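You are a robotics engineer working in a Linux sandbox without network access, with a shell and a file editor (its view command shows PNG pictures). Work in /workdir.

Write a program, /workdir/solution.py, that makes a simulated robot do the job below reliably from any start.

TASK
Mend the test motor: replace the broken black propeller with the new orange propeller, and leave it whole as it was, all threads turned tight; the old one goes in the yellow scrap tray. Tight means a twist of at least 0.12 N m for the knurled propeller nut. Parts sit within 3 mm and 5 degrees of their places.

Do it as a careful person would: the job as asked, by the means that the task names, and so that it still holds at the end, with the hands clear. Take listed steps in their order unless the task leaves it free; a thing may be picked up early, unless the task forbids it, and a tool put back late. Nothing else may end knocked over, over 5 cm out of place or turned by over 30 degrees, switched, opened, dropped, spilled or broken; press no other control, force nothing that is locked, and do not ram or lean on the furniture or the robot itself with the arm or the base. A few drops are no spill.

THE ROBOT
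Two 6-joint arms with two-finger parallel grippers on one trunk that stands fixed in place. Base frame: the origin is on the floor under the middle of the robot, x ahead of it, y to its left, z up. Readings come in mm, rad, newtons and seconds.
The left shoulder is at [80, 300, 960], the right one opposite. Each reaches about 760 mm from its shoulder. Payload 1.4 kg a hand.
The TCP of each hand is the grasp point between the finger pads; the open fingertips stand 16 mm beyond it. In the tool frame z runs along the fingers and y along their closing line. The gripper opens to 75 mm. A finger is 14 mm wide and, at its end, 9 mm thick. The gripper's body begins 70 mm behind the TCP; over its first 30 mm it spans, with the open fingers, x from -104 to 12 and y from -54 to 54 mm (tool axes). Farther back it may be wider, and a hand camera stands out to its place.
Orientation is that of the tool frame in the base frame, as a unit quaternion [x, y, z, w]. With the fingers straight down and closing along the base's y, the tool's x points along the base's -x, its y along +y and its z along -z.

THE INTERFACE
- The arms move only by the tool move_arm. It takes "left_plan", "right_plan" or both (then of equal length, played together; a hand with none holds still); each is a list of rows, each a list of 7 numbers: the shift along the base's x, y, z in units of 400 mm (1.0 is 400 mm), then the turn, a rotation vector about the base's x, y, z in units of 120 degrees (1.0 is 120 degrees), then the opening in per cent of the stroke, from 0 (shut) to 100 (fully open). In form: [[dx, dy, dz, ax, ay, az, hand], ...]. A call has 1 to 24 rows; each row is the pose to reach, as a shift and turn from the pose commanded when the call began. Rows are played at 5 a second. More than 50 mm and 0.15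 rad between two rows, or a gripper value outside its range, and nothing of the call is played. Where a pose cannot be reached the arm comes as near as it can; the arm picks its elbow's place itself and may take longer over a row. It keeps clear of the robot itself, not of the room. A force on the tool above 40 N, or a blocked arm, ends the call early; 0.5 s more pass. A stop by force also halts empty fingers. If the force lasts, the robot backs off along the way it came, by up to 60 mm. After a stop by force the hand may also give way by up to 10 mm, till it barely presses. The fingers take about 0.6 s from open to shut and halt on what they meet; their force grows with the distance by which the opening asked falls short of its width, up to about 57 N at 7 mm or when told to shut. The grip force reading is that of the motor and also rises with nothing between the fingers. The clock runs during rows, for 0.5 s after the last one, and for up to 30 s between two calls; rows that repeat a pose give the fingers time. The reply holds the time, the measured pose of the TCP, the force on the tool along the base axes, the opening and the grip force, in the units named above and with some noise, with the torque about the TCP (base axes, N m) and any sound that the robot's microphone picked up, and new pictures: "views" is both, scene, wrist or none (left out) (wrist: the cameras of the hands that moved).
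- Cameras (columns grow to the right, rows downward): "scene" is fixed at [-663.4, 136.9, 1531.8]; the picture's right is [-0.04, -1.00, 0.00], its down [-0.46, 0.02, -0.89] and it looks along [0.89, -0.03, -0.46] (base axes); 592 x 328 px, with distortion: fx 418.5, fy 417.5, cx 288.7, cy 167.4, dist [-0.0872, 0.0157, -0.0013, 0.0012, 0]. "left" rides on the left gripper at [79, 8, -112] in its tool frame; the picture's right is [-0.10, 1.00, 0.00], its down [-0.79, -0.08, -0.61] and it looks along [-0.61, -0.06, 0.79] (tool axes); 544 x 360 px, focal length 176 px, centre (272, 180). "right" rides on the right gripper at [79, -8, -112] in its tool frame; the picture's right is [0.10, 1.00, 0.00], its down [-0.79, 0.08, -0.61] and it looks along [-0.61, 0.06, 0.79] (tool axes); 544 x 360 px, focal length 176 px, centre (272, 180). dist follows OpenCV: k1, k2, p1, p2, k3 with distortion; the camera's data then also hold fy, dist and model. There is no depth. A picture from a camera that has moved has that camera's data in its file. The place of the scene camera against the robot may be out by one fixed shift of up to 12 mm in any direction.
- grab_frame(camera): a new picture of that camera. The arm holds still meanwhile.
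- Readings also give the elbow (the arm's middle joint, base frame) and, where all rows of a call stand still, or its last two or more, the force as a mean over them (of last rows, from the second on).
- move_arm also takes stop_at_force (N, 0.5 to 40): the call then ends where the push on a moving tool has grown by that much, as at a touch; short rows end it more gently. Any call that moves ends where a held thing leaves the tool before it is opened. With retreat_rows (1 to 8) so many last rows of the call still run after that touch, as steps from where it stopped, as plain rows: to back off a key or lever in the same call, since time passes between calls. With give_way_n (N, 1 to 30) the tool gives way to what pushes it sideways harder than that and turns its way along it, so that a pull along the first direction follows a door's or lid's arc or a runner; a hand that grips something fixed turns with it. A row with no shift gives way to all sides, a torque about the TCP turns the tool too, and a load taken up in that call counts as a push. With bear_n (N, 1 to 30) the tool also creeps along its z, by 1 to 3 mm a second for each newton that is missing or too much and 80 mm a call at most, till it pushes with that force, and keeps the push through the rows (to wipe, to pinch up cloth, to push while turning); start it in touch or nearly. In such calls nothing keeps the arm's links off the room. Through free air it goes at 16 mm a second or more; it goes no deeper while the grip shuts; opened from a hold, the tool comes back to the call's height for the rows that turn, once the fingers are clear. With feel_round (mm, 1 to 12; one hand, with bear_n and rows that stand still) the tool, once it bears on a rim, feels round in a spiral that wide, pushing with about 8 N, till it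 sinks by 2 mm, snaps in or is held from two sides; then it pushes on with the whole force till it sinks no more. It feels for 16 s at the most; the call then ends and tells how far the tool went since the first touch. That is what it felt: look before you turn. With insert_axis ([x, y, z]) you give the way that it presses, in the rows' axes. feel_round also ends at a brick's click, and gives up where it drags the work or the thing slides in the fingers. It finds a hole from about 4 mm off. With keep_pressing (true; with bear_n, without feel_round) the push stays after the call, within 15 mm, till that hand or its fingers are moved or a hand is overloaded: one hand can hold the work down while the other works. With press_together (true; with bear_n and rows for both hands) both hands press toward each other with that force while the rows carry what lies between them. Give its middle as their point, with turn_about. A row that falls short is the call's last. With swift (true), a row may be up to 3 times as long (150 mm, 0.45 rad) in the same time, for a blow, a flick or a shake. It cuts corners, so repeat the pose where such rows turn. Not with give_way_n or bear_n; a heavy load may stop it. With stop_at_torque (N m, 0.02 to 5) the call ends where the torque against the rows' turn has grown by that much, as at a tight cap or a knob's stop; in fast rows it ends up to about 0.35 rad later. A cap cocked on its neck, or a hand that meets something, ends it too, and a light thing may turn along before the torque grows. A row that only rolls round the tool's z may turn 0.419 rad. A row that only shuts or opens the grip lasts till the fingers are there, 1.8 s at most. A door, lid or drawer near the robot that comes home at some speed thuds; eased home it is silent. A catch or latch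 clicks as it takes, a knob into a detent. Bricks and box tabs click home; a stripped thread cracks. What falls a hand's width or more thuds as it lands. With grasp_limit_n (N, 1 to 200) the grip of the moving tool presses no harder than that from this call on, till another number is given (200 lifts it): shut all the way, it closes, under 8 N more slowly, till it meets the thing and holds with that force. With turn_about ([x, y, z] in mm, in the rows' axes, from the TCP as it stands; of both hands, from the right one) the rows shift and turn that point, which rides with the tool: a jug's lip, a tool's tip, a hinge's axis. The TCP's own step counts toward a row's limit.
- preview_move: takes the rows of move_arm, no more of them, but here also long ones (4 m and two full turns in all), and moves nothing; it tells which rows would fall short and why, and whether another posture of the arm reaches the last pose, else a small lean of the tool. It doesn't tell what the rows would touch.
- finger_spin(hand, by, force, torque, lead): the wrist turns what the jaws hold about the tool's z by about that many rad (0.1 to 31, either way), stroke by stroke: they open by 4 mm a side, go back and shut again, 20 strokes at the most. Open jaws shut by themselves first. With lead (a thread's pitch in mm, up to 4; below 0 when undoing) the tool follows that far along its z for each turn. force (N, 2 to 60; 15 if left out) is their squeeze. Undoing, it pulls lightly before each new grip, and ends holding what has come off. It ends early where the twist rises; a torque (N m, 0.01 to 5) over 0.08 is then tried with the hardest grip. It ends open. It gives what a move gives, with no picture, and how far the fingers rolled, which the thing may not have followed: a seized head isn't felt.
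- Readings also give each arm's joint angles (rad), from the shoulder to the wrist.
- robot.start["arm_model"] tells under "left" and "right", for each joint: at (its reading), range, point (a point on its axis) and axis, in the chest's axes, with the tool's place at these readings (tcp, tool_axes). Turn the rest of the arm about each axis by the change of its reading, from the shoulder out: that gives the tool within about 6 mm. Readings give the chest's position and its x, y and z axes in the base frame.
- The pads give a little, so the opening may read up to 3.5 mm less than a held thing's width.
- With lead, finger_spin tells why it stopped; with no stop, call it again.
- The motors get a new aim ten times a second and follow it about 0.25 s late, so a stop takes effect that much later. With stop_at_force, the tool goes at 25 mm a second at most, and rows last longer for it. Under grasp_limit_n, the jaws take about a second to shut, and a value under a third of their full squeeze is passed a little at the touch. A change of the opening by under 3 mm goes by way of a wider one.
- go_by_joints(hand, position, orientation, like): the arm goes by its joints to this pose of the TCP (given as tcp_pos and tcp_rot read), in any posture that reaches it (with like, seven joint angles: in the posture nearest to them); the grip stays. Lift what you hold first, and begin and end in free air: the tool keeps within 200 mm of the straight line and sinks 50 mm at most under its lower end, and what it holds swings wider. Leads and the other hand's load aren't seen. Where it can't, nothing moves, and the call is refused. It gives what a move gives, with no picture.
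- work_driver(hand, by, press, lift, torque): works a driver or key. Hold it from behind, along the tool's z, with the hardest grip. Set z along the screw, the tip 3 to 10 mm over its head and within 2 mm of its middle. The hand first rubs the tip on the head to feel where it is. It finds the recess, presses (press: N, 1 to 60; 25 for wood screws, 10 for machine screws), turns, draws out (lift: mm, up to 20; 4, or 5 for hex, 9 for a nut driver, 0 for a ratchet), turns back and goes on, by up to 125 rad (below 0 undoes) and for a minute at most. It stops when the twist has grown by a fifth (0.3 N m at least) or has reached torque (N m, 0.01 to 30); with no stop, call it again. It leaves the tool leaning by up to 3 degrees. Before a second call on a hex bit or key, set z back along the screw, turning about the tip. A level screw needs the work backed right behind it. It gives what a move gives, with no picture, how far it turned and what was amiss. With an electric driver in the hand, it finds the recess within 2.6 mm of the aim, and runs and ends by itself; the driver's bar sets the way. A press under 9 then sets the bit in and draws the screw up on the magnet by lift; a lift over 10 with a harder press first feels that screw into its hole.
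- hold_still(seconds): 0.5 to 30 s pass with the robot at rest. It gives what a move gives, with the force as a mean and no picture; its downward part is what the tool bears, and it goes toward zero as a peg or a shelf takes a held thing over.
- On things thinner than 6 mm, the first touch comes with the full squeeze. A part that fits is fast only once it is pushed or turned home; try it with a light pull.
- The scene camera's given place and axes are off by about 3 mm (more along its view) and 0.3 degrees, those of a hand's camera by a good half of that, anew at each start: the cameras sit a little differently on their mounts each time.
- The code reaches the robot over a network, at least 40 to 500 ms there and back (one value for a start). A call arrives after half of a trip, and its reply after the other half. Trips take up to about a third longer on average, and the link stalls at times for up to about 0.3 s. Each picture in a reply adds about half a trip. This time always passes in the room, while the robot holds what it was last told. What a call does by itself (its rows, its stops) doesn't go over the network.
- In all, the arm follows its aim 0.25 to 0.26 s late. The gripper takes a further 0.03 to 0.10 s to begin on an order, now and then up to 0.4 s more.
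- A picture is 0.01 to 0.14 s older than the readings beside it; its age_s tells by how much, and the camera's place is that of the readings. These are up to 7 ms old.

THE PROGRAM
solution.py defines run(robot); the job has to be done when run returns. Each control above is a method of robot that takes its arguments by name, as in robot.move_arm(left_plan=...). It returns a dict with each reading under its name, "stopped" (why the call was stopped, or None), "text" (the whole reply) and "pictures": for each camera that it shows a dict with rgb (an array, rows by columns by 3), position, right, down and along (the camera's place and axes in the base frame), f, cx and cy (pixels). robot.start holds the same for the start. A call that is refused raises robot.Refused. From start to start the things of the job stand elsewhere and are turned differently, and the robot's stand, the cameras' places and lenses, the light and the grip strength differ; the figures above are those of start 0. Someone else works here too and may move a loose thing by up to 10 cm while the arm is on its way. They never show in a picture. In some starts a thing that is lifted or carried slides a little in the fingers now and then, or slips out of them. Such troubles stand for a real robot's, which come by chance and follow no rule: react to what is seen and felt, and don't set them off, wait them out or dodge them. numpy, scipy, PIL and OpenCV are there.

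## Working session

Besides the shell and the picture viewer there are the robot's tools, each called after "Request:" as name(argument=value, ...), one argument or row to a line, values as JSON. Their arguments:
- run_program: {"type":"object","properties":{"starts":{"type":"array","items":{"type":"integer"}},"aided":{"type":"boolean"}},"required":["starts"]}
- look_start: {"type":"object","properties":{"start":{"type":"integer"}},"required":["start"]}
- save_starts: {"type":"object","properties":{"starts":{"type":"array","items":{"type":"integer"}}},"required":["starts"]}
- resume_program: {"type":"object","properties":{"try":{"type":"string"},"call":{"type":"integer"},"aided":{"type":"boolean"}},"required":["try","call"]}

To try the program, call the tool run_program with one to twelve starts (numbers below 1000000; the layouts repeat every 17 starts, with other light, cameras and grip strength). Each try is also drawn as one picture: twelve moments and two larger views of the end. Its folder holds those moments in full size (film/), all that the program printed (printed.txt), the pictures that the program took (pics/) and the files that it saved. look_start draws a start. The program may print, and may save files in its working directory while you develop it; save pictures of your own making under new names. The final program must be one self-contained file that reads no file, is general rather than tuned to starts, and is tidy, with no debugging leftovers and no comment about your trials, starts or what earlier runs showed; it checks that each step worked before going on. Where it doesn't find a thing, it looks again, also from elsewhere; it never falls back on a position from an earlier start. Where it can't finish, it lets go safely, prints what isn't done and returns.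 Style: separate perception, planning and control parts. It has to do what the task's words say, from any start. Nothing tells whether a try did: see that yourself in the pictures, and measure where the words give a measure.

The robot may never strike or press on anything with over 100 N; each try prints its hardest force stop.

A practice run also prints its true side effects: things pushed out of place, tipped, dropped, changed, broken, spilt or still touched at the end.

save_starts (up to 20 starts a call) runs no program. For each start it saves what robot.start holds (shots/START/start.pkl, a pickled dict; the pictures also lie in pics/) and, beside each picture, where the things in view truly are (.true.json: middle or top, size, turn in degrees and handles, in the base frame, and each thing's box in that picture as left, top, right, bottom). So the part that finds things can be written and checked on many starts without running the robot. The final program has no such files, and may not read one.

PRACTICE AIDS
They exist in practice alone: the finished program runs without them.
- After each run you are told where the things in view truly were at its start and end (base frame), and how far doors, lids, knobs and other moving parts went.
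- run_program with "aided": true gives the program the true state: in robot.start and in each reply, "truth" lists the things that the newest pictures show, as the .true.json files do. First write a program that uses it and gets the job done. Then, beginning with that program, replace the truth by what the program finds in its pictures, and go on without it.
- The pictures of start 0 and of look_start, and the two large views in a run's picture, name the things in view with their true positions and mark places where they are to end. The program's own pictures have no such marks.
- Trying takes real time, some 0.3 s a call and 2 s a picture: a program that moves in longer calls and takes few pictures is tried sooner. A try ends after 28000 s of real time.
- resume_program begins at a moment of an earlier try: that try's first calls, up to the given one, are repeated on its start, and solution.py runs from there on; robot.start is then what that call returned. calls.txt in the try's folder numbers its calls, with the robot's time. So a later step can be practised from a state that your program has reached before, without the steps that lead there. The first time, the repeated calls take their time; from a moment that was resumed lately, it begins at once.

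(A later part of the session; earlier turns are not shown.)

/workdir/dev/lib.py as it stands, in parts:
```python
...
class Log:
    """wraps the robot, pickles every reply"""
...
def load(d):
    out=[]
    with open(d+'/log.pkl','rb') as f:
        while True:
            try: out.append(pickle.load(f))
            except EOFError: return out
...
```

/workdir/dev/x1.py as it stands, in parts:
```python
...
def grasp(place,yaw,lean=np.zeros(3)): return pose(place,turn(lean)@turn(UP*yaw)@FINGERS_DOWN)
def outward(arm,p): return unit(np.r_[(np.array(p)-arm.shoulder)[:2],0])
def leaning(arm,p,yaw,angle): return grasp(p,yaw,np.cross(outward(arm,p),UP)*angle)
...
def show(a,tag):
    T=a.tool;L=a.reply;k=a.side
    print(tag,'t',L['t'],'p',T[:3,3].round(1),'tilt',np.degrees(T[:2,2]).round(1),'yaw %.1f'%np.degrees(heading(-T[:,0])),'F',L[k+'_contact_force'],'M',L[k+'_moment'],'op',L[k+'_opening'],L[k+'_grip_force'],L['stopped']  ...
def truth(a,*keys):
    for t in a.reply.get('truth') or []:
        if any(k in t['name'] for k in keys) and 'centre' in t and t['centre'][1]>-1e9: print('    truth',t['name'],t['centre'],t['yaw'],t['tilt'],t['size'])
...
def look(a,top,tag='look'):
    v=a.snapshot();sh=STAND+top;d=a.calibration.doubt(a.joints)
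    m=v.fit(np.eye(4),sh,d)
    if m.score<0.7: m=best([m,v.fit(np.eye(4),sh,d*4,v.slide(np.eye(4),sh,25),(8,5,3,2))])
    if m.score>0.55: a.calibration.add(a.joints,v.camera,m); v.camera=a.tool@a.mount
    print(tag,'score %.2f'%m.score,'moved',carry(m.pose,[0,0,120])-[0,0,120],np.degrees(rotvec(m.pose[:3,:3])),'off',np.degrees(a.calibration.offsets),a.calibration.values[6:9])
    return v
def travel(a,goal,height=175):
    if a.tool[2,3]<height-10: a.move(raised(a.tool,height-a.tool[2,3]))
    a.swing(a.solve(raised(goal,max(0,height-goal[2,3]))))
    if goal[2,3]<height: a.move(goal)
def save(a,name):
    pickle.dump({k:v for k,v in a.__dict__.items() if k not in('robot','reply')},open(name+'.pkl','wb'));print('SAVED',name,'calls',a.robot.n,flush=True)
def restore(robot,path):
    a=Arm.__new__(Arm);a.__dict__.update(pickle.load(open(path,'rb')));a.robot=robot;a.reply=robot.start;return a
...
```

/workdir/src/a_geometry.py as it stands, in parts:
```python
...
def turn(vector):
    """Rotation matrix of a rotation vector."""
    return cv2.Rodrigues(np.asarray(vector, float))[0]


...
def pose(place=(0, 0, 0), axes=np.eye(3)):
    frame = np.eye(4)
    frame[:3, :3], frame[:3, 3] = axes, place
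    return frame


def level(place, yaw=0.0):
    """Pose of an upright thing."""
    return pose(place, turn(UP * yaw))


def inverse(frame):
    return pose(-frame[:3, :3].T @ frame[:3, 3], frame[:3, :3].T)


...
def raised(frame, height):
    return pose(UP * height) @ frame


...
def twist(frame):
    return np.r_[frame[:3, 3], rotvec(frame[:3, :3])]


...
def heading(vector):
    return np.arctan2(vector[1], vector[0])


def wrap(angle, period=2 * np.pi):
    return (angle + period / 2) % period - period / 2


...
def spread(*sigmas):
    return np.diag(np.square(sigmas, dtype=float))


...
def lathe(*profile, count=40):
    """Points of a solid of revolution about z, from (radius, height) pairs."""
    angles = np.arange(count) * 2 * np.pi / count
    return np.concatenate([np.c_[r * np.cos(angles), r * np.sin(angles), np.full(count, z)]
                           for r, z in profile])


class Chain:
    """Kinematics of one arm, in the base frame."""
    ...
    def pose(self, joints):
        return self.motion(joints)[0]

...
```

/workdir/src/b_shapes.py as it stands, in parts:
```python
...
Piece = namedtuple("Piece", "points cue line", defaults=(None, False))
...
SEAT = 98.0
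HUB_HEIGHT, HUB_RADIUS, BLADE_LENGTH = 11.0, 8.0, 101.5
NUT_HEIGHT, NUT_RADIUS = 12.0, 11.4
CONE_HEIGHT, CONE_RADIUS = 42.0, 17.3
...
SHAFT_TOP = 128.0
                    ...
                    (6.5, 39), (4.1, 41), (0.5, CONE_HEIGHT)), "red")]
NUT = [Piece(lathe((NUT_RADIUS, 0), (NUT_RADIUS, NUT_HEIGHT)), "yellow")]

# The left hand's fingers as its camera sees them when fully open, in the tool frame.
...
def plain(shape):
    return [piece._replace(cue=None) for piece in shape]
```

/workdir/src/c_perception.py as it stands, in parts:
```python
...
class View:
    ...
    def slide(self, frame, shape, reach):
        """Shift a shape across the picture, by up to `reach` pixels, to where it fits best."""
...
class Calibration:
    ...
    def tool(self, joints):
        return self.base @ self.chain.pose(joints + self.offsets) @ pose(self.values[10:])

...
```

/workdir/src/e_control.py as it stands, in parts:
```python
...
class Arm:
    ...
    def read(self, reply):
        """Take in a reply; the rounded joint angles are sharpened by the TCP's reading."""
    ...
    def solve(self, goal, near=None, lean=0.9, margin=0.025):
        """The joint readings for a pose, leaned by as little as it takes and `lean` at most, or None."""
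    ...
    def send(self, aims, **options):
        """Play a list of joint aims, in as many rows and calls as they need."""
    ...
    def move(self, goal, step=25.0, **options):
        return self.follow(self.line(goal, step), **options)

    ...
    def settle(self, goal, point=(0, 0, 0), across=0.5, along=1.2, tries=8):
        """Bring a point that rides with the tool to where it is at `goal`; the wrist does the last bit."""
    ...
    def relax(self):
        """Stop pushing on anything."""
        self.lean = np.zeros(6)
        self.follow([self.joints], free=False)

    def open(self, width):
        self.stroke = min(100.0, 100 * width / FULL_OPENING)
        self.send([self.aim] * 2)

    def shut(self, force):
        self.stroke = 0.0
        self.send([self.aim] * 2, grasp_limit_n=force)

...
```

View /workdir/dev/m.png

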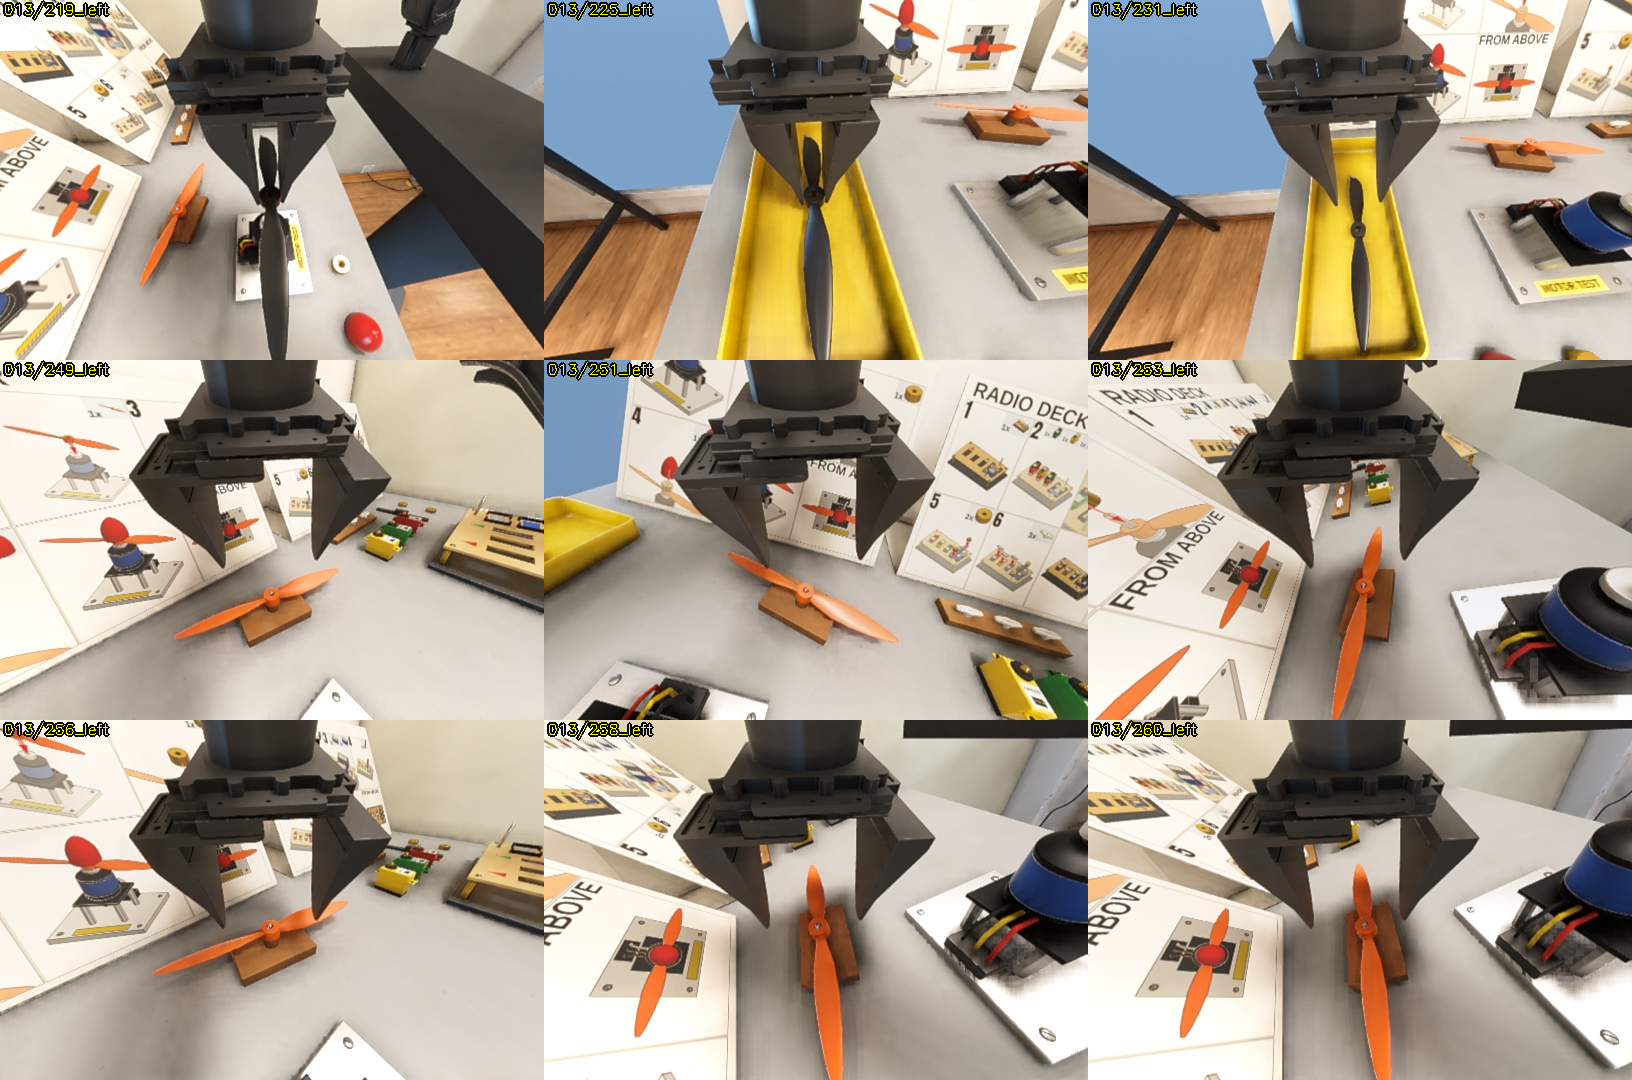

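```bash
cd /workdir; python3 - <<'E'
import re
s=open('src/b_shapes.py').read()
s=s.replace("HUB_HEIGHT, HUB_RADIUS, BLADE_LENGTH = 11.0, 8.0, 101.5","HUB_HEIGHT, HUB_RADIUS, BLADE_LENGTH = 11.0, 8.85, 102.3")
s=s.replace("NUT_HEIGHT, NUT_RADIUS = 12.0, 11.4","NUT_HEIGHT, NUT_RADIUS = 12.0, 11.5")
s=s.replace('''NUT = [Piece(lathe((NUT_RADIUS, 0), (NUT_RADIUS, NUT_HEIGHT)), "yellow")]
''','''NUT = [Piece(lathe((NUT_RADIUS - 0.8, 0), (NUT_RADIUS, 0.8), (NUT_RADIUS, NUT_HEIGHT - 0.8),
                   (NUT_RADIUS - 0.8, NUT_HEIGHT)), "yellow")]
FLANGE = [Piece(lathe((11.3, SEAT - 1), (11.3, SEAT)), "bright")]
SHAFT = [Piece(lathe((3.15, SEAT), (3.15, SHAFT_TOP)), "bright")]
TRAY = [Piece(np.concatenate([lathe((10, z), count=16) + [x * (length - 10), y * (width - 10), 0]
                              for length, width, z in ((125, 45.5, 0), (125.5, 49.6, 30))
                              for x in (-1, 1) for y in (-1, 1)]), "yellow")]


def propeller(cue, short=BLADE_LENGTH):
    """A propeller with its blades along x; the one toward -x may be broken off `short`."""
    stations = np.array([9, 16, 28, 42, 58, 74, 88, 97, BLADE_LENGTH])
    chords = np.array([4.8, 6.3, 8.9, 10.15, 9.87, 8.2, 5.86, 3.77, 2.0])
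    pitch = np.interp(stations, [9, 45, 101], [0.51, 0.32, 0.2])
    blade = np.concatenate([np.c_[stations, edge * chords * np.cos(pitch), 5.35 + edge * chords * np.sin(pitch)]
                            for edge in (-1, 1)])
    return [Piece(blade, cue), Piece(blade[blade[:, 0] <= short] * [-1, -1, 1], cue),
            Piece(lathe((HUB_RADIUS, 0), (HUB_RADIUS, HUB_HEIGHT)), cue),
            Piece(box(7, 11, -3, 3, 3, 8)), Piece(box(-11, -7, -3, 3, 3, 8))]


NEW_PROPELLER, OLD_PROPELLER = propeller("orange"), propeller("dark", short=80)
''')
open('src/b_shapes.py','w').write(s)
E
tail -3 runs/013_start4/calls.txt; tail -3 runs/012_start14/calls.txt
cat > dev/x4.py <<'E'
from x1 import *
def pp(tag,m): print(tag,'score %.2f'%m.score,m.pose[:3,3],'tilt',np.degrees(m.pose[:2,2]),'yaw %.1f'%np.degrees(heading(m.pose[:,0])),flush=True)
def locate(a,guess,shape,doubt,top,tag):
    v=look(a,top);m=v.fit(guess,shape,doubt,v.slide(guess,shape,12),(8,5,3,2,2));pp(tag,m);return m,v
def inhand(a,held,shape,top,tag):
    v=look(a,top);m=v.fit(a.tool@held,shape,spread(2,2,2,.1,.1,.1),None,(8,5,3,2,2));pp(tag,m);h=inverse(a.tool)@m.pose;print('    slid',twist(inverse(held)@h)*[1,1,1,57,57,57]);return h
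def run(robot):
  with open('out.txt','w') as f, contextlib.redirect_stdout(f):
    left=robot.start['left_tcp_pos'][1]<150;robot=Log(robot)
    if left: a=restore(robot,'/workdir/runs/013_start4/s5.pkl');P=level([136,-63,26],np.radians(-103))
    else:
        a=restore(robot,'/workdir/runs/012_start14/s4.pkl');P=level([184,-19,26],np.radians(-85))
        g=grasp([35,205,24],0)
        travel(a,raised(g,60));show(a,'over tray');look(a,[]);a.move(raised(g,12));show(a,'in tray');look(a,[]);truth(a,'black prop');a.move(g,4,free=False);show(a,'down');a.relax();a.open(34);a.move(raised(g,70));look(a,[]);truth(a,'black prop');a.open(75)
    sg=1 if left else -1;y0=heading(a.outward([0,0,0]));top=plain(FLANGE+SHAFT)
    y1=heading(a.outward(P[:3,3]));P=level(P[:3,3],y1+wrap(heading(P[:,0])-y1,np.pi))
    def grip(P):
        g=a.calibration.tool(a.solve(grasp(P[:3,3]+[0,0,30],heading(P[:,0])),margin=0.05))
        return pose(P[:3,3]+[0,0,3.5]-g[:3,2]*17,g[:3,:3])
    g=grip(P);print('grip',g)
    if not left: travel(a,raised(g,60))
    a.open(44)
    for h in(40,20):
        a.move(raised(g,h));m,v=locate(a,P,NEW_PROPELLER,spread(5,5,4,.01,.01,.1),top,'orange');P=m.pose;g=grip(P)
    a.settle(g,point=[0,0,15]);m,v=locate(a,P,NEW_PROPELLER,spread(3,3,3,.01,.01,.1),top,'orange');P=m.pose;g=grip(P);a.settle(g,point=[0,0,15]);show(a,'at hub');truth(a,'orange prop','holder')
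    a.shut(20);show(a,'shut');held=inhand(a,inverse(a.tool)@P,NEW_PROPELLER,top,'held');truth(a,'orange prop','holder')
    g=a.tool
    for h in(5,10,16,25): a.move(raised(g,h),3,free=h>20);show(a,'lift');held=inhand(a,held,NEW_PROPELLER,top,'held');truth(a,'orange prop','holder')
    goal=level([0,0,145],-sg*np.pi/2)@inverse(held)
    travel(a,goal,190);show(a,'over');held=inhand(a,held,NEW_PROPELLER,top,'held');truth(a,'orange prop');a.held=held;save(a,'s6')
E
echo "import sys; sys.path.insert(0,'/workdir/dev')
from x4 import run" > solution.py; cat runs/013_start4/solution.py
```

```text
217 459.7 s move_arm
218 462.0 s move_arm
219 462.9 s move_arm
181 368.1 s move_arm
182 370.8 s move_arm
183 372.4 s move_arm
import sys; sys.path.insert(0,'/workdir/dev')
from x3 import run
```

Request:
resume_program(
  try="013_start4",
  call=219,
  aided=true,
)

```text
start 4: the program ran to its end; ended at 509 s after 33 calls; force stops 0; side effects: none; picture: runs/014_start4/film.png
truly, at the start (base frame, mm): orange propeller middle [536.0, -23.0, 771.0], turned -103.0 degrees; red nose cone middle [400.0, 40.0, 871.0], turned -90.0 degrees; broken black propeller middle [400.0, 50.0, 843.0], turned -90.0 degrees; scrap tray top [450.0, 250.0, 744.0], turned -90.0 degrees; plywood deck middle [375.0, -370.0, 781.0], turned -90.0 degrees; yellow scrap tray middle [450.0, 250.0, 755.0], turned -90.0 degrees; green servo middle [505.0, -300.0, 763.0], turned -88.0 degrees; yellow servo middle [505.0, -240.0, 763.0], turned -93.0 degrees; red servo middle [505.0, -360.0, 763.0], turned -86.0 degrees; white servo horn middle [590.0, -300.0, 757.0], turned -90.0 degrees; white servo horn middle [590.0, -245.0, 757.0], turned -90.0 degrees; white servo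 horn middle [590.0, -355.0, 757.0], turned -90.0 degrees; horn holder middle [590.0, -300.0, 748.0], turned -90.0 degrees; black clamp strap middle [545.0, -460.0, 747.0], turned -87.0 degrees; grey receiver middle [410.0, -545.0, 752.0], turned -94.0 degrees; blue radio battery middle [340.0, -545.0, 752.0], turned -85.0 degrees
truly, at the end (base frame, mm): orange propeller middle [543.0, -25.0, 771.0], turned -102.0 degrees; knurled propeller nut middle [305.0, 71.0, 746.0], turned 128.0 degrees; red nose cone middle [304.0, 142.0, 761.0], turned -107.0 degrees; broken black propeller middle [423.0, 245.0, 749.0], turned -2.0 degrees; plywood deck middle [375.0, -370.0, 781.0], turned -90.0 degrees; green servo middle [505.0, -300.0, 763.0], turned -88.0 degrees; red servo middle [505.0, -360.0, 763.0], turned -86.0 degrees; yellow servo middle [505.0, -240.0, 763.0], turned -93.0 degrees; propeller holder middle [542.0, -25.0, 759.0], turned -102.0 degrees; white servo horn middle [590.0, -300.0, 757.0], turned -90.0 degrees; white servo horn middle [590.0, -355.0, 757.0], turned -90.0 degrees; white servo horn middle [590.0, -245.0, 757.0], turned -90.0 degrees; horn holder middle [590.0, -300.0, 748.0], turned -90.0 degrees; black clamp strap middle [545.0, -460.0, 747.0], turned -87.0 degrees; yellow scrap tray middle [450.0, 250.0, 755.0], turned -90.0 degrees; grey receiver middle [410.0, -545.0, 752.0], turned -94.0 degrees
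```

Request:
resume_program(
  try="012_start14",
  call=183,
  aided=true,
)

```text
start 14: the program ran to its end; ended at 454 s after 52 calls; force stops 0; side effects: prop new is still touched; picture: runs/015_start14/film.png
truly, at the start (base frame, mm): orange propeller middle [634.0, -79.0, 771.0], turned -85.0 degrees; red nose cone middle [450.0, -60.0, 871.0], turned -90.0 degrees; broken black propeller middle [450.0, -50.0, 843.0], turned -90.0 degrees; scrap tray top [500.0, 150.0, 744.0], turned -90.0 degrees; yellow servo middle [555.0, -340.0, 763.0], turned -93.0 degrees; plywood deck middle [425.0, -470.0, 781.0], turned -90.0 degrees; green servo middle [555.0, -400.0, 763.0], turned -88.0 degrees; yellow scrap tray middle [500.0, 150.0, 755.0], turned -90.0 degrees; red servo middle [555.0, -460.0, 763.0], turned -86.0 degrees; white servo horn middle [640.0, -345.0, 757.0], turned -90.0 degrees; horn holder middle [640.0, -400.0, 748.0], turned -90.0 degrees; black clamp strap middle [595.0, -560.0, 747.0], turned -87.0 degrees; propeller holder middle [634.0, -79.0, 759.0], turned -85.0 degrees; blue radio battery middle [390.0, -645.0, 752.0], turned -85.0 degrees; grey receiver middle [460.0, -645.0, 752.0], turned -94.0 degrees; radio deck leaflet middle [784.0, -470.0, 873.0], turned -90.0 degrees
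truly, at the end (base frame, mm): orange propeller middle [450.0, -60.0, 891.0], turned -90.0 degrees; knurled propeller nut middle [355.0, -92.0, 746.0], turned -124.0 degrees; red nose cone middle [354.0, -160.0, 761.0], turned -67.0 degrees; broken black propeller middle [502.0, 157.0, 749.0], turned 173.0 degrees; scrap tray top [501.0, 150.0, 744.0], turned -90.0 degrees; propeller holder middle [633.0, -79.0, 759.0], turned -85.0 degrees; yellow scrap tray middle [501.0, 150.0, 755.0], turned -90.0 degrees; yellow servo middle [555.0, -340.0, 763.0], turned -93.0 degrees; propeller leaflet middle [783.0, 22.0, 873.0], turned -89.0 degrees; white servo horn middle [640.0, -345.0, 757.0], turned -90.0 degrees; green servo middle [555.0, -400.0, 763.0], turned -88.0 degrees; horn holder middle [640.0, -400.0, 748.0], turned -90.0 degrees; plywood deck middle [425.0, -470.0, 781.0], turned -90.0 degrees; red servo middle [555.0, -460.0, 763.0], turned -86.0 degrees
```

```bash
cd /workdir; cut -c1-200 runs/014_start4/out.txt; echo; cut -c1-200 runs/015_start14/out.txt; ls runs/014_start4/pics runs/015_start14/pics | grep png | tr '\n' ' '
```

```text
grip [[  0.23   0.95   0.2  132.65]
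 [  0.97  -0.21  -0.13 -60.74]
 [ -0.09   0.22  -0.97  46.01]
 [  0.     0.     0.     1.  ]]
look score 0.97 moved [ 0.38  1.   -0.22] [-0.23 -0.02  0.11] off [ 0.16 -0.04 -0.13  1.29  4.33 -2.14] [399.86  50.3  743.99]
orange score 1.00 [137.21 -63.46  27.62] tilt [-0.23 -0.26] yaw -103.3
look score 0.91 moved [-0.27  0.33 -1.04] [0.11 0.08 0.18] off [ 0.16 -0.22 -0.14  1.34  4.31 -2.13] [399.76  50.5  744.59]
orange score 0.99 [137.23 -63.27  27.2 ] tilt [-0.34 -0.41] yaw -103.2
look score 0.91 moved [-0.37 -0.98  0.35] [ 0.15 -0.09  0.09] off [ 0.15 -0.13 -0.16  1.26  4.26 -2.19] [399.62  50.17 744.23]
orange score 0.92 [137.58 -63.12  27.44] tilt [-0.4  -0.37] yaw -103.1
at hub t 486.7 p [132.6 -60.   45.5] tilt [ 14.9 -10.1] yaw -104.0 F [-0.3, 0.5, -0.9] M [-0.07, 0.0, -0.02] op 44.6 0.0  
    truth orange propeller [536.0, -23.0, 771.0] -103.0 0 [203.0, 19.0, 11.0]
    truth propeller holder [536.0, -23.0, 759.0] -103.0 0 [80.0, 50.0, 39.0]
    truth horn holder [590.0, -300.0, 748.0] -90.0 0 [170.0, 36.0, 17.0]
shut t 490.2 p [135.  -61.9  56.2] tilt [ 15.7 -10.6] yaw -104.0 F [0.1, 0.7, -0.6] M [0.02, -0.03, -0.02] op 0.1 0.1  
look score 0.90 moved [-0.87 -1.3  -0.71] [ 0.16 -0.09 -0.01] off [ 0.15 -0.2  -0.1   1.26  4.23 -2.27] [399.13  49.88 744.35]
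held score 1.00 [144.3  -64.44  28.94] tilt [0.21 0.55] yaw -102.4
    slid [ 0.62  6.43  1.1  -0.41 -1.02  0.68]
    truth orange propeller [543.0, -25.0, 771.0] -102.0 0 [203.0, 19.0, 11.0]
    truth propeller holder [542.0, -25.0, 759.0] -102.0 0 [80.0, 50.0, 39.0]
    truth horn holder [590.0, -300.0, 748.0] -90.0 0 [170.0, 36.0, 17.0]
lift t 492.6 p [138.3 -63.3  67.7] tilt [ 16.5 -11.3] yaw -104.1 F [4.7, -3.4, 0.5] M [0.04, 0.04, -0.04] op 0.1 0.0  
look score 0.88 moved [-0.12 -0.44  0.13] [ 0.1  -0.11  0.11] off [ 0.15 -0.18 -0.08  1.26  4.21 -2.28] [399.08  49.88 744.39]
held score 0.58 [149.32 -65.92  41.92] tilt [-17.76 -13.74] yaw -93.5
    slid [-1.12  2.38  2.05 15.02 17.82  6.19]
    truth orange propeller [543.0, -25.0, 771.0] -102.0 0 [203.0, 19.0, 11.0]
    truth propeller holder [542.0, -25.0, 759.0] -102.0 0 [80.0, 50.0, 39.0]
    truth horn holder [590.0, -300.0, 748.0] -90.0 0 [170.0, 36.0, 17.0]
lift t 494.9 p [136.2 -61.7  66.1] tilt [ 16.1 -10.9] yaw -103.9 F [-2.5, 2.1, -0.5] M [0.02, 0.0, 0.01] op 0.1 0.0  
look score 0.87 moved [0.23 0.34 0.08] [ 0.14 -0.06  0.14] off [ 0.15 -0.15 -0.08  1.19  4.19 -2.18] [399.37  50.04 744.18]
held score 0.77 [143.08 -65.33  33.85] tilt [ 2.81 -4.59] yaw -100.4
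    slid [  2.04  -5.98  -4.99 -18.98 -12.5   -5.32]
    truth orange propeller [543.0, -25.0, 771.0] -102.0 0 [203.0, 19.0, 11.0]
    truth propeller holder [542.0, -25.0, 759.0] -102.0 0 [80.0, 50.0, 39.0]
    truth horn holder [590.0, -300.0, 748.0] -90.0 0 [170.0, 36.0, 17.0]
lift t 497.9 p [135.6 -60.3  70. ] tilt [ 15.7 -10.7] yaw -104.0 F [-2.4, 1.9, -1.2] M [-0.03, 0.01, 0.07] op 0.1 0.1  
look score 0.90 moved [0.43 0.59 0.26] [-0.02 -0.04  0.07] off [ 0.16 -0.1  -0.05  1.14  4.2  -2.08] [399.69  50.23 743.93]
held score 0.97 [142.73 -63.11  33.62] tilt [1.7  8.44] yaw -104.7
    slid [ -0.21   0.8   -3.78   4.36 -12.74  -4.65]
    truth orange propeller [543.0, -25.0, 771.0] -102.0 0 [203.0, 19.0, 11.0]
    truth propeller holder [542.0, -25.0, 759.0] -102.0 0 [80.0, 50.0, 39.0]
    truth horn holder [590.0, -300.0, 748.0] -90.0 0 [170.0, 36.0, 17.0]
lift t 501.2 p [136.5 -60.8  83.9] tilt [ 16.  -10.8] yaw -104.0 F [-0.8, 0.4, -1.2] M [0.0, 0.02, -0.02] op 0.1 0.1  
look score 0.96 moved [0.21 0.35 0.36] [-0.22 -0.01  0.18] off [ 0.16 -0.05 -0.02  1.11  4.24 -2.12] [399.88  50.42 743.62]
held score 0.91 [141.11 -59.03  44.1 ] tilt [ 4.31 18.77] yaw -107.6
    slid [ -3.75  -4.    -2.85  -0.   -10.95  -2.53]
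    truth orange propeller [543.0, -25.0, 771.0] -102.0 0 [203.0, 19.0, 11.0]
    truth propeller holder [542.0, -25.0, 759.0] -102.0 0 [80.0, 50.0, 39.0]
    truth horn holder [590.0, -300.0, 748.0] -90.0 0 [170.0, 36.0, 17.0]
over t 508.0 p [ -3.5 -17.  183.6] tilt [17.1 12.9] yaw -86.8 F [1.2, -0.6, 0.0] M [-0.01, 0.01, -0.06] op 0.1 0.0  
look score 1.00 moved [-0.08 -0.24 -0.52] [-0.01  0.09 -0.11] off [ 0.16 -0.25 -0.03  1.28  4.29 -2.01] [399.59  50.28 744.62]
held score 0.09 [ -1.3   -0.51 147.68] tilt [-2.17 -0.29] yaw -91.7
    slid [ 0.23 -0.86 -0.22  2.02  0.34 -1.7 ]
    truth orange propeller [543.0, -25.0, 771.0] -102.0 0 [203.0, 19.0, 11.0]
SAVED s6 calls 33

over tray t 377.1 p [ 32.9 202.9  77.5] tilt [20.2 21.5] yaw -4.6 F [4.1, 4.8, -0.7] M [-0.06, -0.02, 0.0] op 17.1 16.2  
look score 1.00 moved [0.92 2.2  1.06] [ 0.45 -0.32 -0.06] off [-0.1   0.76 -0.43  2.32 -1.25  0.25] [440.89 -53.52 741.31]
in tray t 381.6 p [ 36.  204.9  35.5] tilt [18.3 19.6] yaw -3.4 F [-2.9, -2.5, 1.2] M [-0.01, 0.01, -0.06] op 17.1 16.6  
look score 0.00 moved [0. 0. 0.] [0. 0. 0.] off [-0.1   0.76 -0.43  2.32 -1.25  0.25] [440.89 -53.52 741.31]
    truth broken black propeller [498.0, 148.0, 763.0] 174.0 24 [184.0, 19.0, 11.0]
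down t 385.1 p [ 38.  207.5  26.9] tilt [18.5 20. ] yaw -3.9 F [2.5, 2.5, 3.2] M [-0.11, -0.01, 0.02] op 17.1 16.5  
look score 1.00 moved [-0.07 -0.02 -0.07] [ 0.09  0.02 -0.1 ] off [-0.1   0.74 -0.45  2.38 -1.25  0.23] [440.86 -53.57 741.55]
    truth broken black propeller [502.0, 157.0, 749.0] 173.0 0 [184.0, 19.0, 11.0]
grip [[  0.11  -0.93   0.36 177.85]
 [ -0.99  -0.06   0.14 -21.44]
 [ -0.11  -0.37  -0.92  45.16]
 [  0.     0.     0.     1.  ]]
look score 0.96 moved [0.05 0.4  0.34] [-0.07  0.3  -0.32] off [-0.1   0.9  -0.54  2.1  -1.33 -0.06] [441.44 -53.77 739.9 ]
orange score 1.00 [185.08 -20.27  27.15] tilt [0.02 0.33] yaw 94.8
look score 0.95 moved [-0.46  0.16 -1.39] [-0.01  0.26 -0.37] off [-0.1   0.7  -0.54  2.14 -1.37 -0.14] [441.21 -53.96 740.21]
orange score 1.00 [184.98 -20.15  26.85] tilt [0.07 0.5 ] yaw 94.6
look score 0.90 moved [-0.12  0.31  0.45] [ 0.07  0.2  -0.25] off [-0.1   0.76 -0.58  2.09 -1.36 -0.21] [441.14 -53.86 739.97]
orange score 1.00 [185.47 -19.79  27.44] tilt [0.15 0.44] yaw 94.7
at hub t 424.9 p [178.7 -22.6  43.6] tilt [20.6  8.1] yaw 95.8 F [2.3, 1.2, -0.5] M [-0.01, -0.01, 0.05] op 43.7 0.1  
    truth orange propeller [634.0, -79.0, 771.0] -85.0 0 [203.0, 19.0, 11.0]
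    truth propeller holder [634.0, -79.0, 759.0] -85.0 0 [80.0, 50.0, 39.0]
    truth horn holder [640.0, -400.0, 748.0] -90.0 0 [170.0, 36.0, 17.0]
shut t 428.0 p [179.9 -21.9  43.4] tilt [20.7  8.2] yaw 95.9 F [1.8, 1.0, 1.0] M [0.0, 0.0, -0.02] op 19.5 15.8  
look score 0.89 moved [-0.25  0.62 -0.8 ] [-0.01  0.27 -0.21] off [-0.11  0.67 -0.55  2.07 -1.37 -0.33] [441.   -53.91 739.93]
held score 0.98 [184.44 -20.13  27.13] tilt [1.82 0.09] yaw 94.8
    slid [ 0.2   1.24 -0.89  1.68 -0.52  0.09]
    truth orange propeller [633.0, -79.0, 771.0] -85.0 0 [203.0, 19.0, 11.0]
    truth propeller holder [633.0, -79.0, 759.0] -85.0 0 [80.0, 50.0, 39.0]
    truth horn holder [640.0, -400.0, 748.0] -90.0 0 [170.0, 36.0, 17.0]
lift t 430.3 p [184.7 -20.2  62.4] tilt [21.8  8.7] yaw 96.0 F [0.9, 0.8, -1.4] M [0.01, 0.04, -0.01] op 19.5 16.3  
look score 0.95 moved [ 0.4   0.29 -0.07] [ 0.14  0.02 -0.31] off [-0.11  0.73 -0.53  2.05 -1.4  -0.39] [441.21 -53.94 739.54]
held score 0.97 [190.63 -16.69  45.23] tilt [ 2.11 -0.29] yaw 94.8
    slid [ 0.17  0.19  0.13  1.79  0.18 -0.08]
    truth orange propeller [639.0, -76.0, 789.0] -85.0 2 [203.0, 19.0, 11.0]
    truth propeller holder [635.0, -79.0, 759.0] -85.0 0 [80.0, 50.0, 39.0]
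    truth horn holder [640.0, -400.0, 748.0] -90.0 0 [170.0, 36.0, 17.0]
lift t 435.5 p [181.4 -21.2  60.6] tilt [21.   8.5] yaw 95.9 F [4.6, 2.3, -0.4] M [0.01, 0.06, -0.03] op 19.5 16.6  
look score 0.93 moved [ 0.36 -0.3   0.14] [ 0.09  0.07 -0.28] off [-0.1   0.76 -0.53  2.03 -1.39 -0.38] [441.4  -54.12 739.47]
held score 0.95 [184.23 -18.82  42.94] tilt [3.57 0.07] yaw 94.9
    slid [-0.01  0.1   0.25  0.12 -0.11  0.05]
    truth orange propeller [633.0, -79.0, 787.0] -85.0 0 [203.0, 19.0, 11.0]
    truth propeller holder [632.0, -79.0, 759.0] -85.0 0 [80.0, 50.0, 39.0]
    truth horn holder [640.0, -400.0, 748.0] -90.0 0 [170.0, 36.0, 17.0]
lift t 441.6 p [181.5 -22.6  55.6] tilt [20.9  8. ] yaw 95.6 F [2.4, 1.5, 0.5] M [0.01, 0.03, 0.02] op 19.6 16.8  
look score 0.94 moved [ 0.14 -0.1  -0.3 ] [ 0.1   0.16 -0.31] off [-0.1   0.73 -0.53  2.02 -1.39 -0.41] [441.44 -54.25 739.52]
held score 0.97 [186.03 -19.92  40.44] tilt [3.9  0.01] yaw 94.6
    slid [-0.07  0.1   0.05  0.57 -0.29  0.06]
    truth orange propeller [635.0, -80.0, 784.0] -85.0 0 [203.0, 19.0, 11.0]
    truth propeller holder [632.0, -79.0, 759.0] -85.0 0 [80.0, 50.0, 39.0]
    truth horn holder [640.0, -400.0, 748.0] -90.0 0 [170.0, 36.0, 17.0]
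lift t 445.1 p [183.7 -21.5  79.4] tilt [21.9  8.7] yaw 95.8 F [-0.3, 0.0, 0.2] M [-0.01, 0.0, 0.0] op 19.5 16.0  
look score 0.95 moved [ 0.53 -0.12  0.4 ] [ 0.08 -0.11 -0.18] off [-0.1   0.77 -0.54  2.1  -1.39 -0.4 ] [441.56 -54.36 739.75]
held score 0.98 [187.39 -18.82  62.77] tilt [ 3.92 -0.38] yaw 94.7
    slid [ 0.1   0.15  0.24  0.75  0.11 -0.03]
    truth orange propeller [637.0, -79.0, 806.0] -85.0 1 [203.0, 19.0, 11.0]
    truth propeller holder [633.0, -79.0, 759.0] -85.0 0 [80.0, 50.0, 39.0]
    truth horn holder [640.0, -400.0, 748.0] -90.0 0 [170.0, 36.0, 17.0]
over t 453.1 p [ -4.4  -0.5 163.4] tilt [26.   6.1] yaw 91.6 F [-0.2, -0.4, 0.2] M [-0.03, 0.02, 0.0] op 19.5 16.3  
look score 0.91 moved [0.6  1.2  1.13] [-0.03 -0.1   0.05] off [-0.1   0.65 -0.3   2.12 -1.36 -0.33] [440.91 -54.33 740.77]
held score 0.83 [  0.71   0.5  146.11] tilt [-2.28  0.05] yaw 90.1
    slid [ 0.15 -0.23 -0.42 -2.33 -0.22  0.22]
    truth orange propeller [450.0, -60.0, 891.0] -90.0 5 [203.0, 19.0, 11.0]
SAVED s6 calls 52
262_left.png 265_left.png 267_left.png 273_left.png 284_left.png 286_left.png 288_left.png 290_left.png 292_left.png 296_left.png 218_right.png 224_right.png 226_right.png 231_right.png 239_right.png 241_right.png 251_right.png 261_right.png 263_right.png 265_right.png 268_right.png 270_right.png 274_right.png 
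```

```bash
cd /workdir/dev; cat > v1.py <<'E'
from core import *
import sys
run,side,state=sys.argv[1:4]
L=load('../runs/'+run);S=pickle.load(open('../runs/'+state,'rb'));ch=S['chain'];T=ch.pose(S['aim']);q=S['aim'];print(ch.limits.T,ch.points,ch.axes)
for i,(n,kw,r) in enumerate(L[1:],1):
    rows=np.array(kw[side+'_plan']);row=rows[-1]
    T=pose(T[:3,3]+row[:3]*400,turn(row[3:6]*np.radians(120))@T[:3,:3]);q=ch.solve(T,q)
    m=np.array(r[side+'_joint angles'])[Chain.JOINTS]
    print(i,len(rows),'t',r['t'],'aim',np.round(q*1000).astype(int),'meas-aim',np.round((m-q)*1000).astype(int),'tcp',(r[side+'_tcp_pos']-T[:3,3]).round(1),r[side+'_opening'],[l for l in r['text'].split('\n') if not l.startswith(('t:','left','right','chest','truth','head'))][:2])
E
python3 v1.py 014_start4 left 013_start4/s5.pkl | cut -c1-230;python3 v1.py 015_start14 right 012_start14/s4.pkl | cut -c1-230 | tail -36
```

```text
[[-2.58 -1.54  0.03 -1.54  0.03 -2.06]
 [ 3.02  2.06  3.05  1.54  3.11  2.06]] [[  60.1  300.   919.1]
 [  80.1  299.9  960. ]
 [ 197.6  299.1 1196.4]
 [ 440.   297.6 1126.6]
 [ 479.9  297.4 1052.8]
 [ 440.5  298.  1017.3]] [[ 0.    0.   -1.  ]
 [ 0.01  1.    0.  ]
 [ 0.01  1.    0.  ]
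 [ 0.01  1.    0.  ]
 [ 1.   -0.01  0.  ]
 [-0.01 -0.01  1.  ]]
1 2 t 466.2 aim [  659  1131   793   861  1525 -1086] meas-aim [ -1  21 -11   6  -1   0] tcp [-1.   2.1 -8.9] 45.4 []
2 3 t 468.0 aim [  661  1081   788   915  1527 -1096] meas-aim [ -3  24 -15   7  -2   7] tcp [-0.5  2.1 -9.7] 44.6 []
3 1 t 468.9 aim [  661  1081   788   915  1527 -1096] meas-aim [ -3  24 -15   7  -3   5] tcp [-0.5  2.1 -9.8] 44.6 []
4 2 t 470.3 aim [  647  1123   847   849  1517 -1104] meas-aim [  6 -11 -23  10   7   8] tcp [ 2.7 -5.1 12.8] 44.6 []
5 1 t 471.1 aim [  647  1123   847   849  1517 -1104] meas-aim [  6 -11 -23  10   7   8] tcp [ 2.7 -5.  12.6] 44.6 []
6 2 t 472.6 aim [  645  1146   893   785  1516 -1090] meas-aim [ 6 -6 -8  4  6 -4] tcp [ 1.2 -3.6  6.4] 44.6 []
7 2 t 473.7 aim [  645  1111   868   799  1516 -1091] meas-aim [  6  23 -13   7   4  -2] tcp [-2.8 -0.3 -9.4] 44.6 []
8 2 t 474.8 aim [  645  1111   892   786  1516 -1102] meas-aim [  6  22 -16   6   6   8] tcp [-2.2 -1.1 -7.9] 44.6 []
9 2 t 475.8 aim [  651  1127   884   794  1513 -1096] meas-aim [ 2  6 -4  5  7  2] tcp [-0.7  0.7 -2.2] 44.6 []
10 2 t 476.9 aim [  651  1126   886   783  1513 -1096] meas-aim [ 2  8 -8 11  7  2] tcp [-1.3  1.2 -2. ] 44.6 []
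11 1 t 477.8 aim [  651  1126   886   783  1513 -1096] meas-aim [ 2  8 -8 11  7  2] tcp [-1.3  1.2 -1.9] 44.6 []
12 2 t 479.2 aim [  651  1127   885   782  1511 -1096] meas-aim [ 2  7 -7 12  9  2] tcp [-1.7  1.4 -2.2] 44.6 []
13 2 t 480.3 aim [  651  1127   885   781  1511 -1096] meas-aim [ 2  6 -7  8  6  2] tcp [-0.7  0.5 -1.7] 44.6 []
14 2 t 481.3 aim [  651  1127   885   788  1519 -1096] meas-aim [ 2  7 -2 -1 -1  2] tcp [-1.4 -0.4 -3.6] 44.6 []
15 2 t 482.4 aim [  658  1146   867   796  1523 -1089] meas-aim [ -2 -10  11   0  -5  -5] tcp [-0.4  1.5  2. ] 44.6 []
16 2 t 483.5 aim [  658  1146   863   798  1524 -1089] meas-aim [-2 -8  1  3 -6 -5] tcp [0.7 0.2 3.9] 44.6 []
17 2 t 484.6 aim [  652  1130   869   803  1527 -1095] meas-aim [ 2  6 -5  5 -3  4] tcp [-1.8 -0.7 -2.4] 44.6 []
18 2 t 485.6 aim [  652  1129   883   791  1517 -1101] meas-aim [ 2  9 -5  1  5  5] tcp [-0.9  0.2 -3.7] 44.6 []
19 2 t 486.7 aim [  652  1112   865   797  1517 -1089] meas-aim [ 1 24 13 -5  5 -2] tcp [ -5.1   3.8 -16.6] 44.6 []
20 2 t 490.2 aim [  652  1112   865   797  1517 -1089] meas-aim [1 7 8 1 5 0] tcp [-2.1  2.4 -5.8] 0.1 []
21 1 t 491.0 aim [  652  1112   865   797  1517 -1089] meas-aim [1 7 8 1 5 0] tcp [-2.   2.4 -5.8] 0.1 []
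22 3 t 492.6 aim [  652  1089   855   813  1517 -1086] meas-aim [  1  14   9 -10   5  -3] tcp [-1.5  1.4 -9.3] 0.1 []
23 1 t 493.5 aim [  652  1089   855   813  1517 -1086] meas-aim [ 1 12 11 -8  5 -3] tcp [-1.9  1.6 -9.5] 0.1 []
24 2 t 494.9 aim [  652  1117   844   829  1526 -1086] meas-aim [  1 -16  23 -19  -4  -1] tcp [ 0.1 -0.6  1.9] 0.1 []
25 1 t 495.7 aim [  652  1117   844   829  1526 -1086] meas-aim [  1 -16  23 -19  -4  -1] tcp [ 0.2 -0.6  2. ] 0.1 []
26 6 t 497.9 aim [  645  1111   830   848  1526 -1096] meas-aim [  4 -10  22 -12  -4   5] tcp [-2.7 -1.8 -0.4] 0.1 []
27 1 t 498.8 aim [  645  1111   830   848  1526 -1096] meas-aim [  4 -10  22 -12  -4   5] tcp [-2.7 -1.8 -0.3] 0.1 []
28 7 t 501.2 aim [  644  1071   808   877  1526 -1087] meas-aim [ 4 16 14 -6 -2 -4] tcp [ -5.1   0.3 -13.5] 0.1 []
29 1 t 502.0 aim [  644  1071   808   877  1526 -1087] meas-aim [ 4 16 14 -6 -2 -4] tcp [ -5.    0.3 -13.3] 0.1 []
30 8 t 504.7 aim [  657   994   607  1102  1533 -1088] meas-aim [-4 -4  0 -2 -6 -1] tcp [1.4 0.8 2.2] 0.1 []
31 8 t 506.9 aim [ 876  739 1060 1301 1885 -619] meas-aim [ -9  18 -15   1 -12  -8] tcp [ 2.7 -0.6 -5. ] 0.1 []
32 2 t 508.0 aim [ 878  769 1098 1261 1888 -616] meas-aim [ -4  -8 -19  11  -7  -5] tcp [ 1.7 -1.3  7.5] 0.1 []
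33 1 t 508.8 aim [ 878  769 1098 1261 1888 -616] meas-aim [ -4  -8 -19  11  -7  -5] tcp [ 1.7 -1.2  7.4] 0.1 []
17 2 t 403.4 aim [  459  1310   332  1065  1617 -1217] meas-aim [  4 -15  21 -11   3   2] tcp [-0.5  1.7  2.6] 43.7 []
18 2 t 404.5 aim [  458  1233   522   923  1627 -1209] meas-aim [ 5 13  7  2 -6 -4] tcp [ -4.5   1.7 -10.6] 43.7 []
19 1 t 405.3 aim [  458  1233   522   923  1627 -1209] meas-aim [ 5  8 12 -1 -6 -4] tcp [-3.6  1.7 -9. ] 43.7 []
20 2 t 406.6 aim [  456  1287   565   868  1629 -1205] meas-aim [  7 -23   4  -2  -2  -1] tcp [ 1.6  5.6 12.7] 43.7 []
21 1 t 407.4 aim [  456  1287   565   868  1629 -1205] meas-aim [  7 -23   6  -2  -2  -1] tcp [ 1.4  5.4 12.2] 43.7 []
22 2 t 408.8 aim [  455  1299   623   803  1620 -1203] meas-aim [  4 -20  11   0   1  -3] tcp [0.2 2.9 8.4] 43.7 []
23 2 t 409.8 aim [  455  1259   594   825  1629 -1203] meas-aim [  4  13  36 -19  -6  -5] tcp [ -6.7   0.3 -18.4] 43.7 []
24 2 t 410.8 aim [  459  1276   610   799  1624 -1208] meas-aim [  2  -9  31 -19  -1   0] tcp [-2.1 -0.2 -3.7] 43.7 []
25 2 t 411.9 aim [  459  1273   617   815  1624 -1208] meas-aim [  2  -9  22 -12  -1   0] tcp [-1.1  0.1 -0.8] 43.7 []
26 2 t 412.8 aim [  460  1300   588   821  1629 -1202] meas-aim [ -1 -35  51 -20  -6  -2] tcp [-1.6  0.3  5.7] 43.7 []
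27 2 t 413.8 aim [  459  1275   610   801  1625 -1204] meas-aim [  2  -4  31 -14  -2   0] tcp [-3.4 -0.8 -6.6] 43.7 []
28 2 t 414.8 aim [  460  1302   582   825  1630 -1209] meas-aim [ -1 -24  27 -12  -7   3] tcp [-0.6  0.7  5.5] 43.7 []
29 2 t 415.7 aim [  460  1264   610   812  1630 -1209] meas-aim [ 1 14 -3  3 -5  3] tcp [-2.9  0.6 -8. ] 43.7 []
30 1 t 416.5 aim [  460  1264   610   812  1630 -1209] meas-aim [ 1 14 -1  3 -7  3] tcp [-2.9 -0.3 -8.6] 43.7 []
31 2 t 417.9 aim [  460  1284   590   828  1619 -1206] meas-aim [  1 -10  28 -11   2   2] tcp [-2.2 -1.5 -2.7] 43.7 []
32 2 t 418.9 aim [  460  1282   596   813  1619 -1205] meas-aim [ 1 -8 17 -1  2  1] tcp [-2.3 -1.1 -0.9] 43.7 []
33 2 t 419.8 aim [  466  1304   592   824  1629 -1210] meas-aim [ -3 -25  28 -14  -6   0] tcp [1.  0.1 6.7] 43.7 []
34 2 t 420.8 aim [  466  1304   579   825  1630 -1203] meas-aim [ -3 -21  28 -10  -7  -5] tcp [-0.6 -1.1  3.4] 43.7 []
35 2 t 421.8 aim [  466  1267   601   816  1630 -1203] meas-aim [-3 12 10 -1 -5 -3] tcp [ -3.2  -2.6 -11.2] 43.7 []
36 2 t 422.9 aim [  461  1285   590   815  1621 -1205] meas-aim [  0  -6  31 -16   2  -1] tcp [-2.8 -1.5 -5.6] 43.7 []
37 2 t 423.9 aim [  462  1266   578   825  1630 -1206] meas-aim [ 1  8  1  4 -5 -2] tcp [-2.3  0.  -5.6] 43.7 []
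38 2 t 424.9 aim [  462  1302   601   816  1623 -1203] meas-aim [  2 -19  12  -6   0  -1] tcp [1.  1.5 7.8] 43.7 []
39 2 t 428.0 aim [  462  1302   601   816  1623 -1203] meas-aim [ -3 -10  -4  -1   0  -1] tcp [3.1 0.1 7.6] 19.5 []
40 1 t 428.7 aim [  462  1302   601   816  1623 -1203] meas-aim [ -1 -10  -2  -1   0  -1] tcp [2.7 0.6 7.4] 19.5 []
41 3 t 430.3 aim [  461  1276   561   839  1622 -1201] meas-aim [ 2  5 -8  9  1 -3] tcp [-1.  -0.1 -1.2] 19.5 []
42 1 t 431.9 aim [  461  1276   561   839  1622 -1201] meas-aim [  2  10 -13   2   1  -3] tcp [ 0.4  1.5 -1.4] 19.5 []
43 7 t 435.5 aim [  461  1275   557   857  1622 -1201] meas-aim [ -2  10 -11   9  -2  -2] tcp [-0.5 -1.2 -3. ] 19.5 []
44 1 t 438.2 aim [  461  1275   557   857  1622 -1201] meas-aim [ 0  1 10 -2 -2 -2] tcp [-1.8 -1.4 -4.1] 19.5 []
45 2 t 441.6 aim [  456  1304   524   878  1629 -1201] meas-aim [  1  -9  19 -16  -2   0] tcp [-0.2  1.8 -0.1] 19.6 []
46 1 t 442.6 aim [  456  1304   524   878  1629 -1201] meas-aim [  1 -16  31 -25  -2   0] tcp [0.1 2.1 0.8] 19.5 []
47 8 t 445.1 aim [  455  1271   491   913  1622 -1205] meas-aim [  2 -11  38 -21   1   4] tcp [-1.9 -0.2 -4.3] 19.5 []
48 1 t 445.9 aim [  455  1271   491   913  1622 -1205] meas-aim [  2 -11  38 -21   1   4] tcp [-1.9 -0.2 -4.2] 19.5 []
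49 8 t 448.7 aim [  467   995   683   849  1641 -1206] meas-aim [ -4   5  31 -13  -7   5] tcp [ -1.9  -2.2 -13.9] 19.5 []
50 13 t 451.9 aim [ 738  392 1610  649 1820 -894] meas-aim [ -1  18 -11   5  -3  -1] tcp [ 1.1  0.9 -4.8] 19.5 []
51 3 t 453.1 aim [ 728  444 1695  537 1813 -893] meas-aim [  5 -11 -11  13   4  -1] tcp [-0.   1.7  7.2] 19.5 []
52 1 t 453.8 aim [ 728  444 1695  537 1813 -893] meas-aim [  5 -11 -11  13   4  -1] tcp [-0.   1.6  7.1] 19.5 []
```

```bash
cd /workdir/dev; cat > x5.py <<'E'
from x1 import *
def run(robot):
  with open('out.txt','w') as f, contextlib.redirect_stdout(f):
    robot=Log(robot);a=restore(robot,'/workdir/runs/013_start4/s5.pkl')
    def rep(tag): print(tag,'t',a.reply['t'],'aim',np.round(a.aim*1000).astype(int),'meas-aim',np.round((a.motors-a.aim)*1000).astype(int),'tcp',(a.reply['left_tcp_pos']-a.chain.pose(a.aim)[:3,3]).round(1),flush=True)
    for lean in(30,22,16,13):
        q=a.solve(leaning(a,[136,-63,75],np.radians(-103),np.radians(lean)),lean=0)
        if q is None: print('no',lean);continue
        print('LEAN',lean);a.send([q,q]);rep('go')
        for k in range(5): a.send([q]);rep('hold1')
        for k in range(2): a.send([q]*8);rep('hold8')
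        for j in(1,2):
          for d in(6,12,18,24,30,36,24,12,0,-12,-18,-24,-30,-36,0):
            a.send([q+np.eye(6)[j]*d*1e-3]*2);rep('j%d %d'%(j+1,d))
E
cd ..; echo "import sys; sys.path.insert(0,'/workdir/dev')
from x5 import run" > solution.py
```

```text
(no output)
```

Request:
resume_program(
  try="013_start4",
  call=219,
)

```text
start 4: the program ran to its end; ended at 590 s after 114 calls; force stops 0; side effects: none; picture: runs/016_start4/film.png
truly, at the start (base frame, mm): orange propeller middle [536.0, -23.0, 771.0], turned -103.0 degrees; red nose cone middle [400.0, 40.0, 871.0], turned -90.0 degrees; broken black propeller middle [400.0, 50.0, 843.0], turned -90.0 degrees; scrap tray top [450.0, 250.0, 744.0], turned -90.0 degrees; plywood deck middle [375.0, -370.0, 781.0], turned -90.0 degrees; yellow scrap tray middle [450.0, 250.0, 755.0], turned -90.0 degrees; green servo middle [505.0, -300.0, 763.0], turned -88.0 degrees; yellow servo middle [505.0, -240.0, 763.0], turned -93.0 degrees; red servo middle [505.0, -360.0, 763.0], turned -86.0 degrees; white servo horn middle [590.0, -300.0, 757.0], turned -90.0 degrees; white servo horn middle [590.0, -245.0, 757.0], turned -90.0 degrees; white servo horn middle [590.0, -355.0, 757.0], turned -90.0 degrees; horn holder middle [590.0, -300.0, 748.0], turned -90.0 degrees; black clamp strap middle [545.0, -460.0, 747.0], turned -87.0 degrees; grey receiver middle [410.0, -545.0, 752.0], turned -94.0 degrees; blue radio battery middle [340.0, -545.0, 752.0], turned -85.0 degrees
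truly, at the end (base frame, mm): orange propeller middle [536.0, -23.0, 771.0], turned -103.0 degrees; knurled propeller nut middle [305.0, 71.0, 746.0], turned 128.0 degrees; red nose cone middle [304.0, 142.0, 761.0], turned -107.0 degrees; broken black propeller middle [423.0, 245.0, 749.0], turned -2.0 degrees; propeller holder middle [536.0, -23.0, 759.0], turned -103.0 degrees; plywood deck middle [375.0, -370.0, 781.0], turned -90.0 degrees; green servo middle [505.0, -300.0, 763.0], turned -88.0 degrees; red servo middle [505.0, -360.0, 763.0], turned -86.0 degrees; yellow servo middle [505.0, -240.0, 763.0], turned -93.0 degrees; propeller leaflet middle [730.0, 91.0, 873.0], turned -88.0 degrees; white servo horn middle [590.0, -245.0, 757.0], turned -90.0 degrees; white servo horn middle [590.0, -300.0, 757.0], turned -90.0 degrees; white servo horn middle [590.0, -355.0, 757.0], turned -90.0 degrees; horn holder middle [590.0, -300.0, 748.0], turned -90.0 degrees; black clamp strap middle [545.0, -460.0, 747.0], turned -87.0 degrees; yellow scrap tray middle [450.0, 250.0, 755.0], turned -90.0 degrees
```

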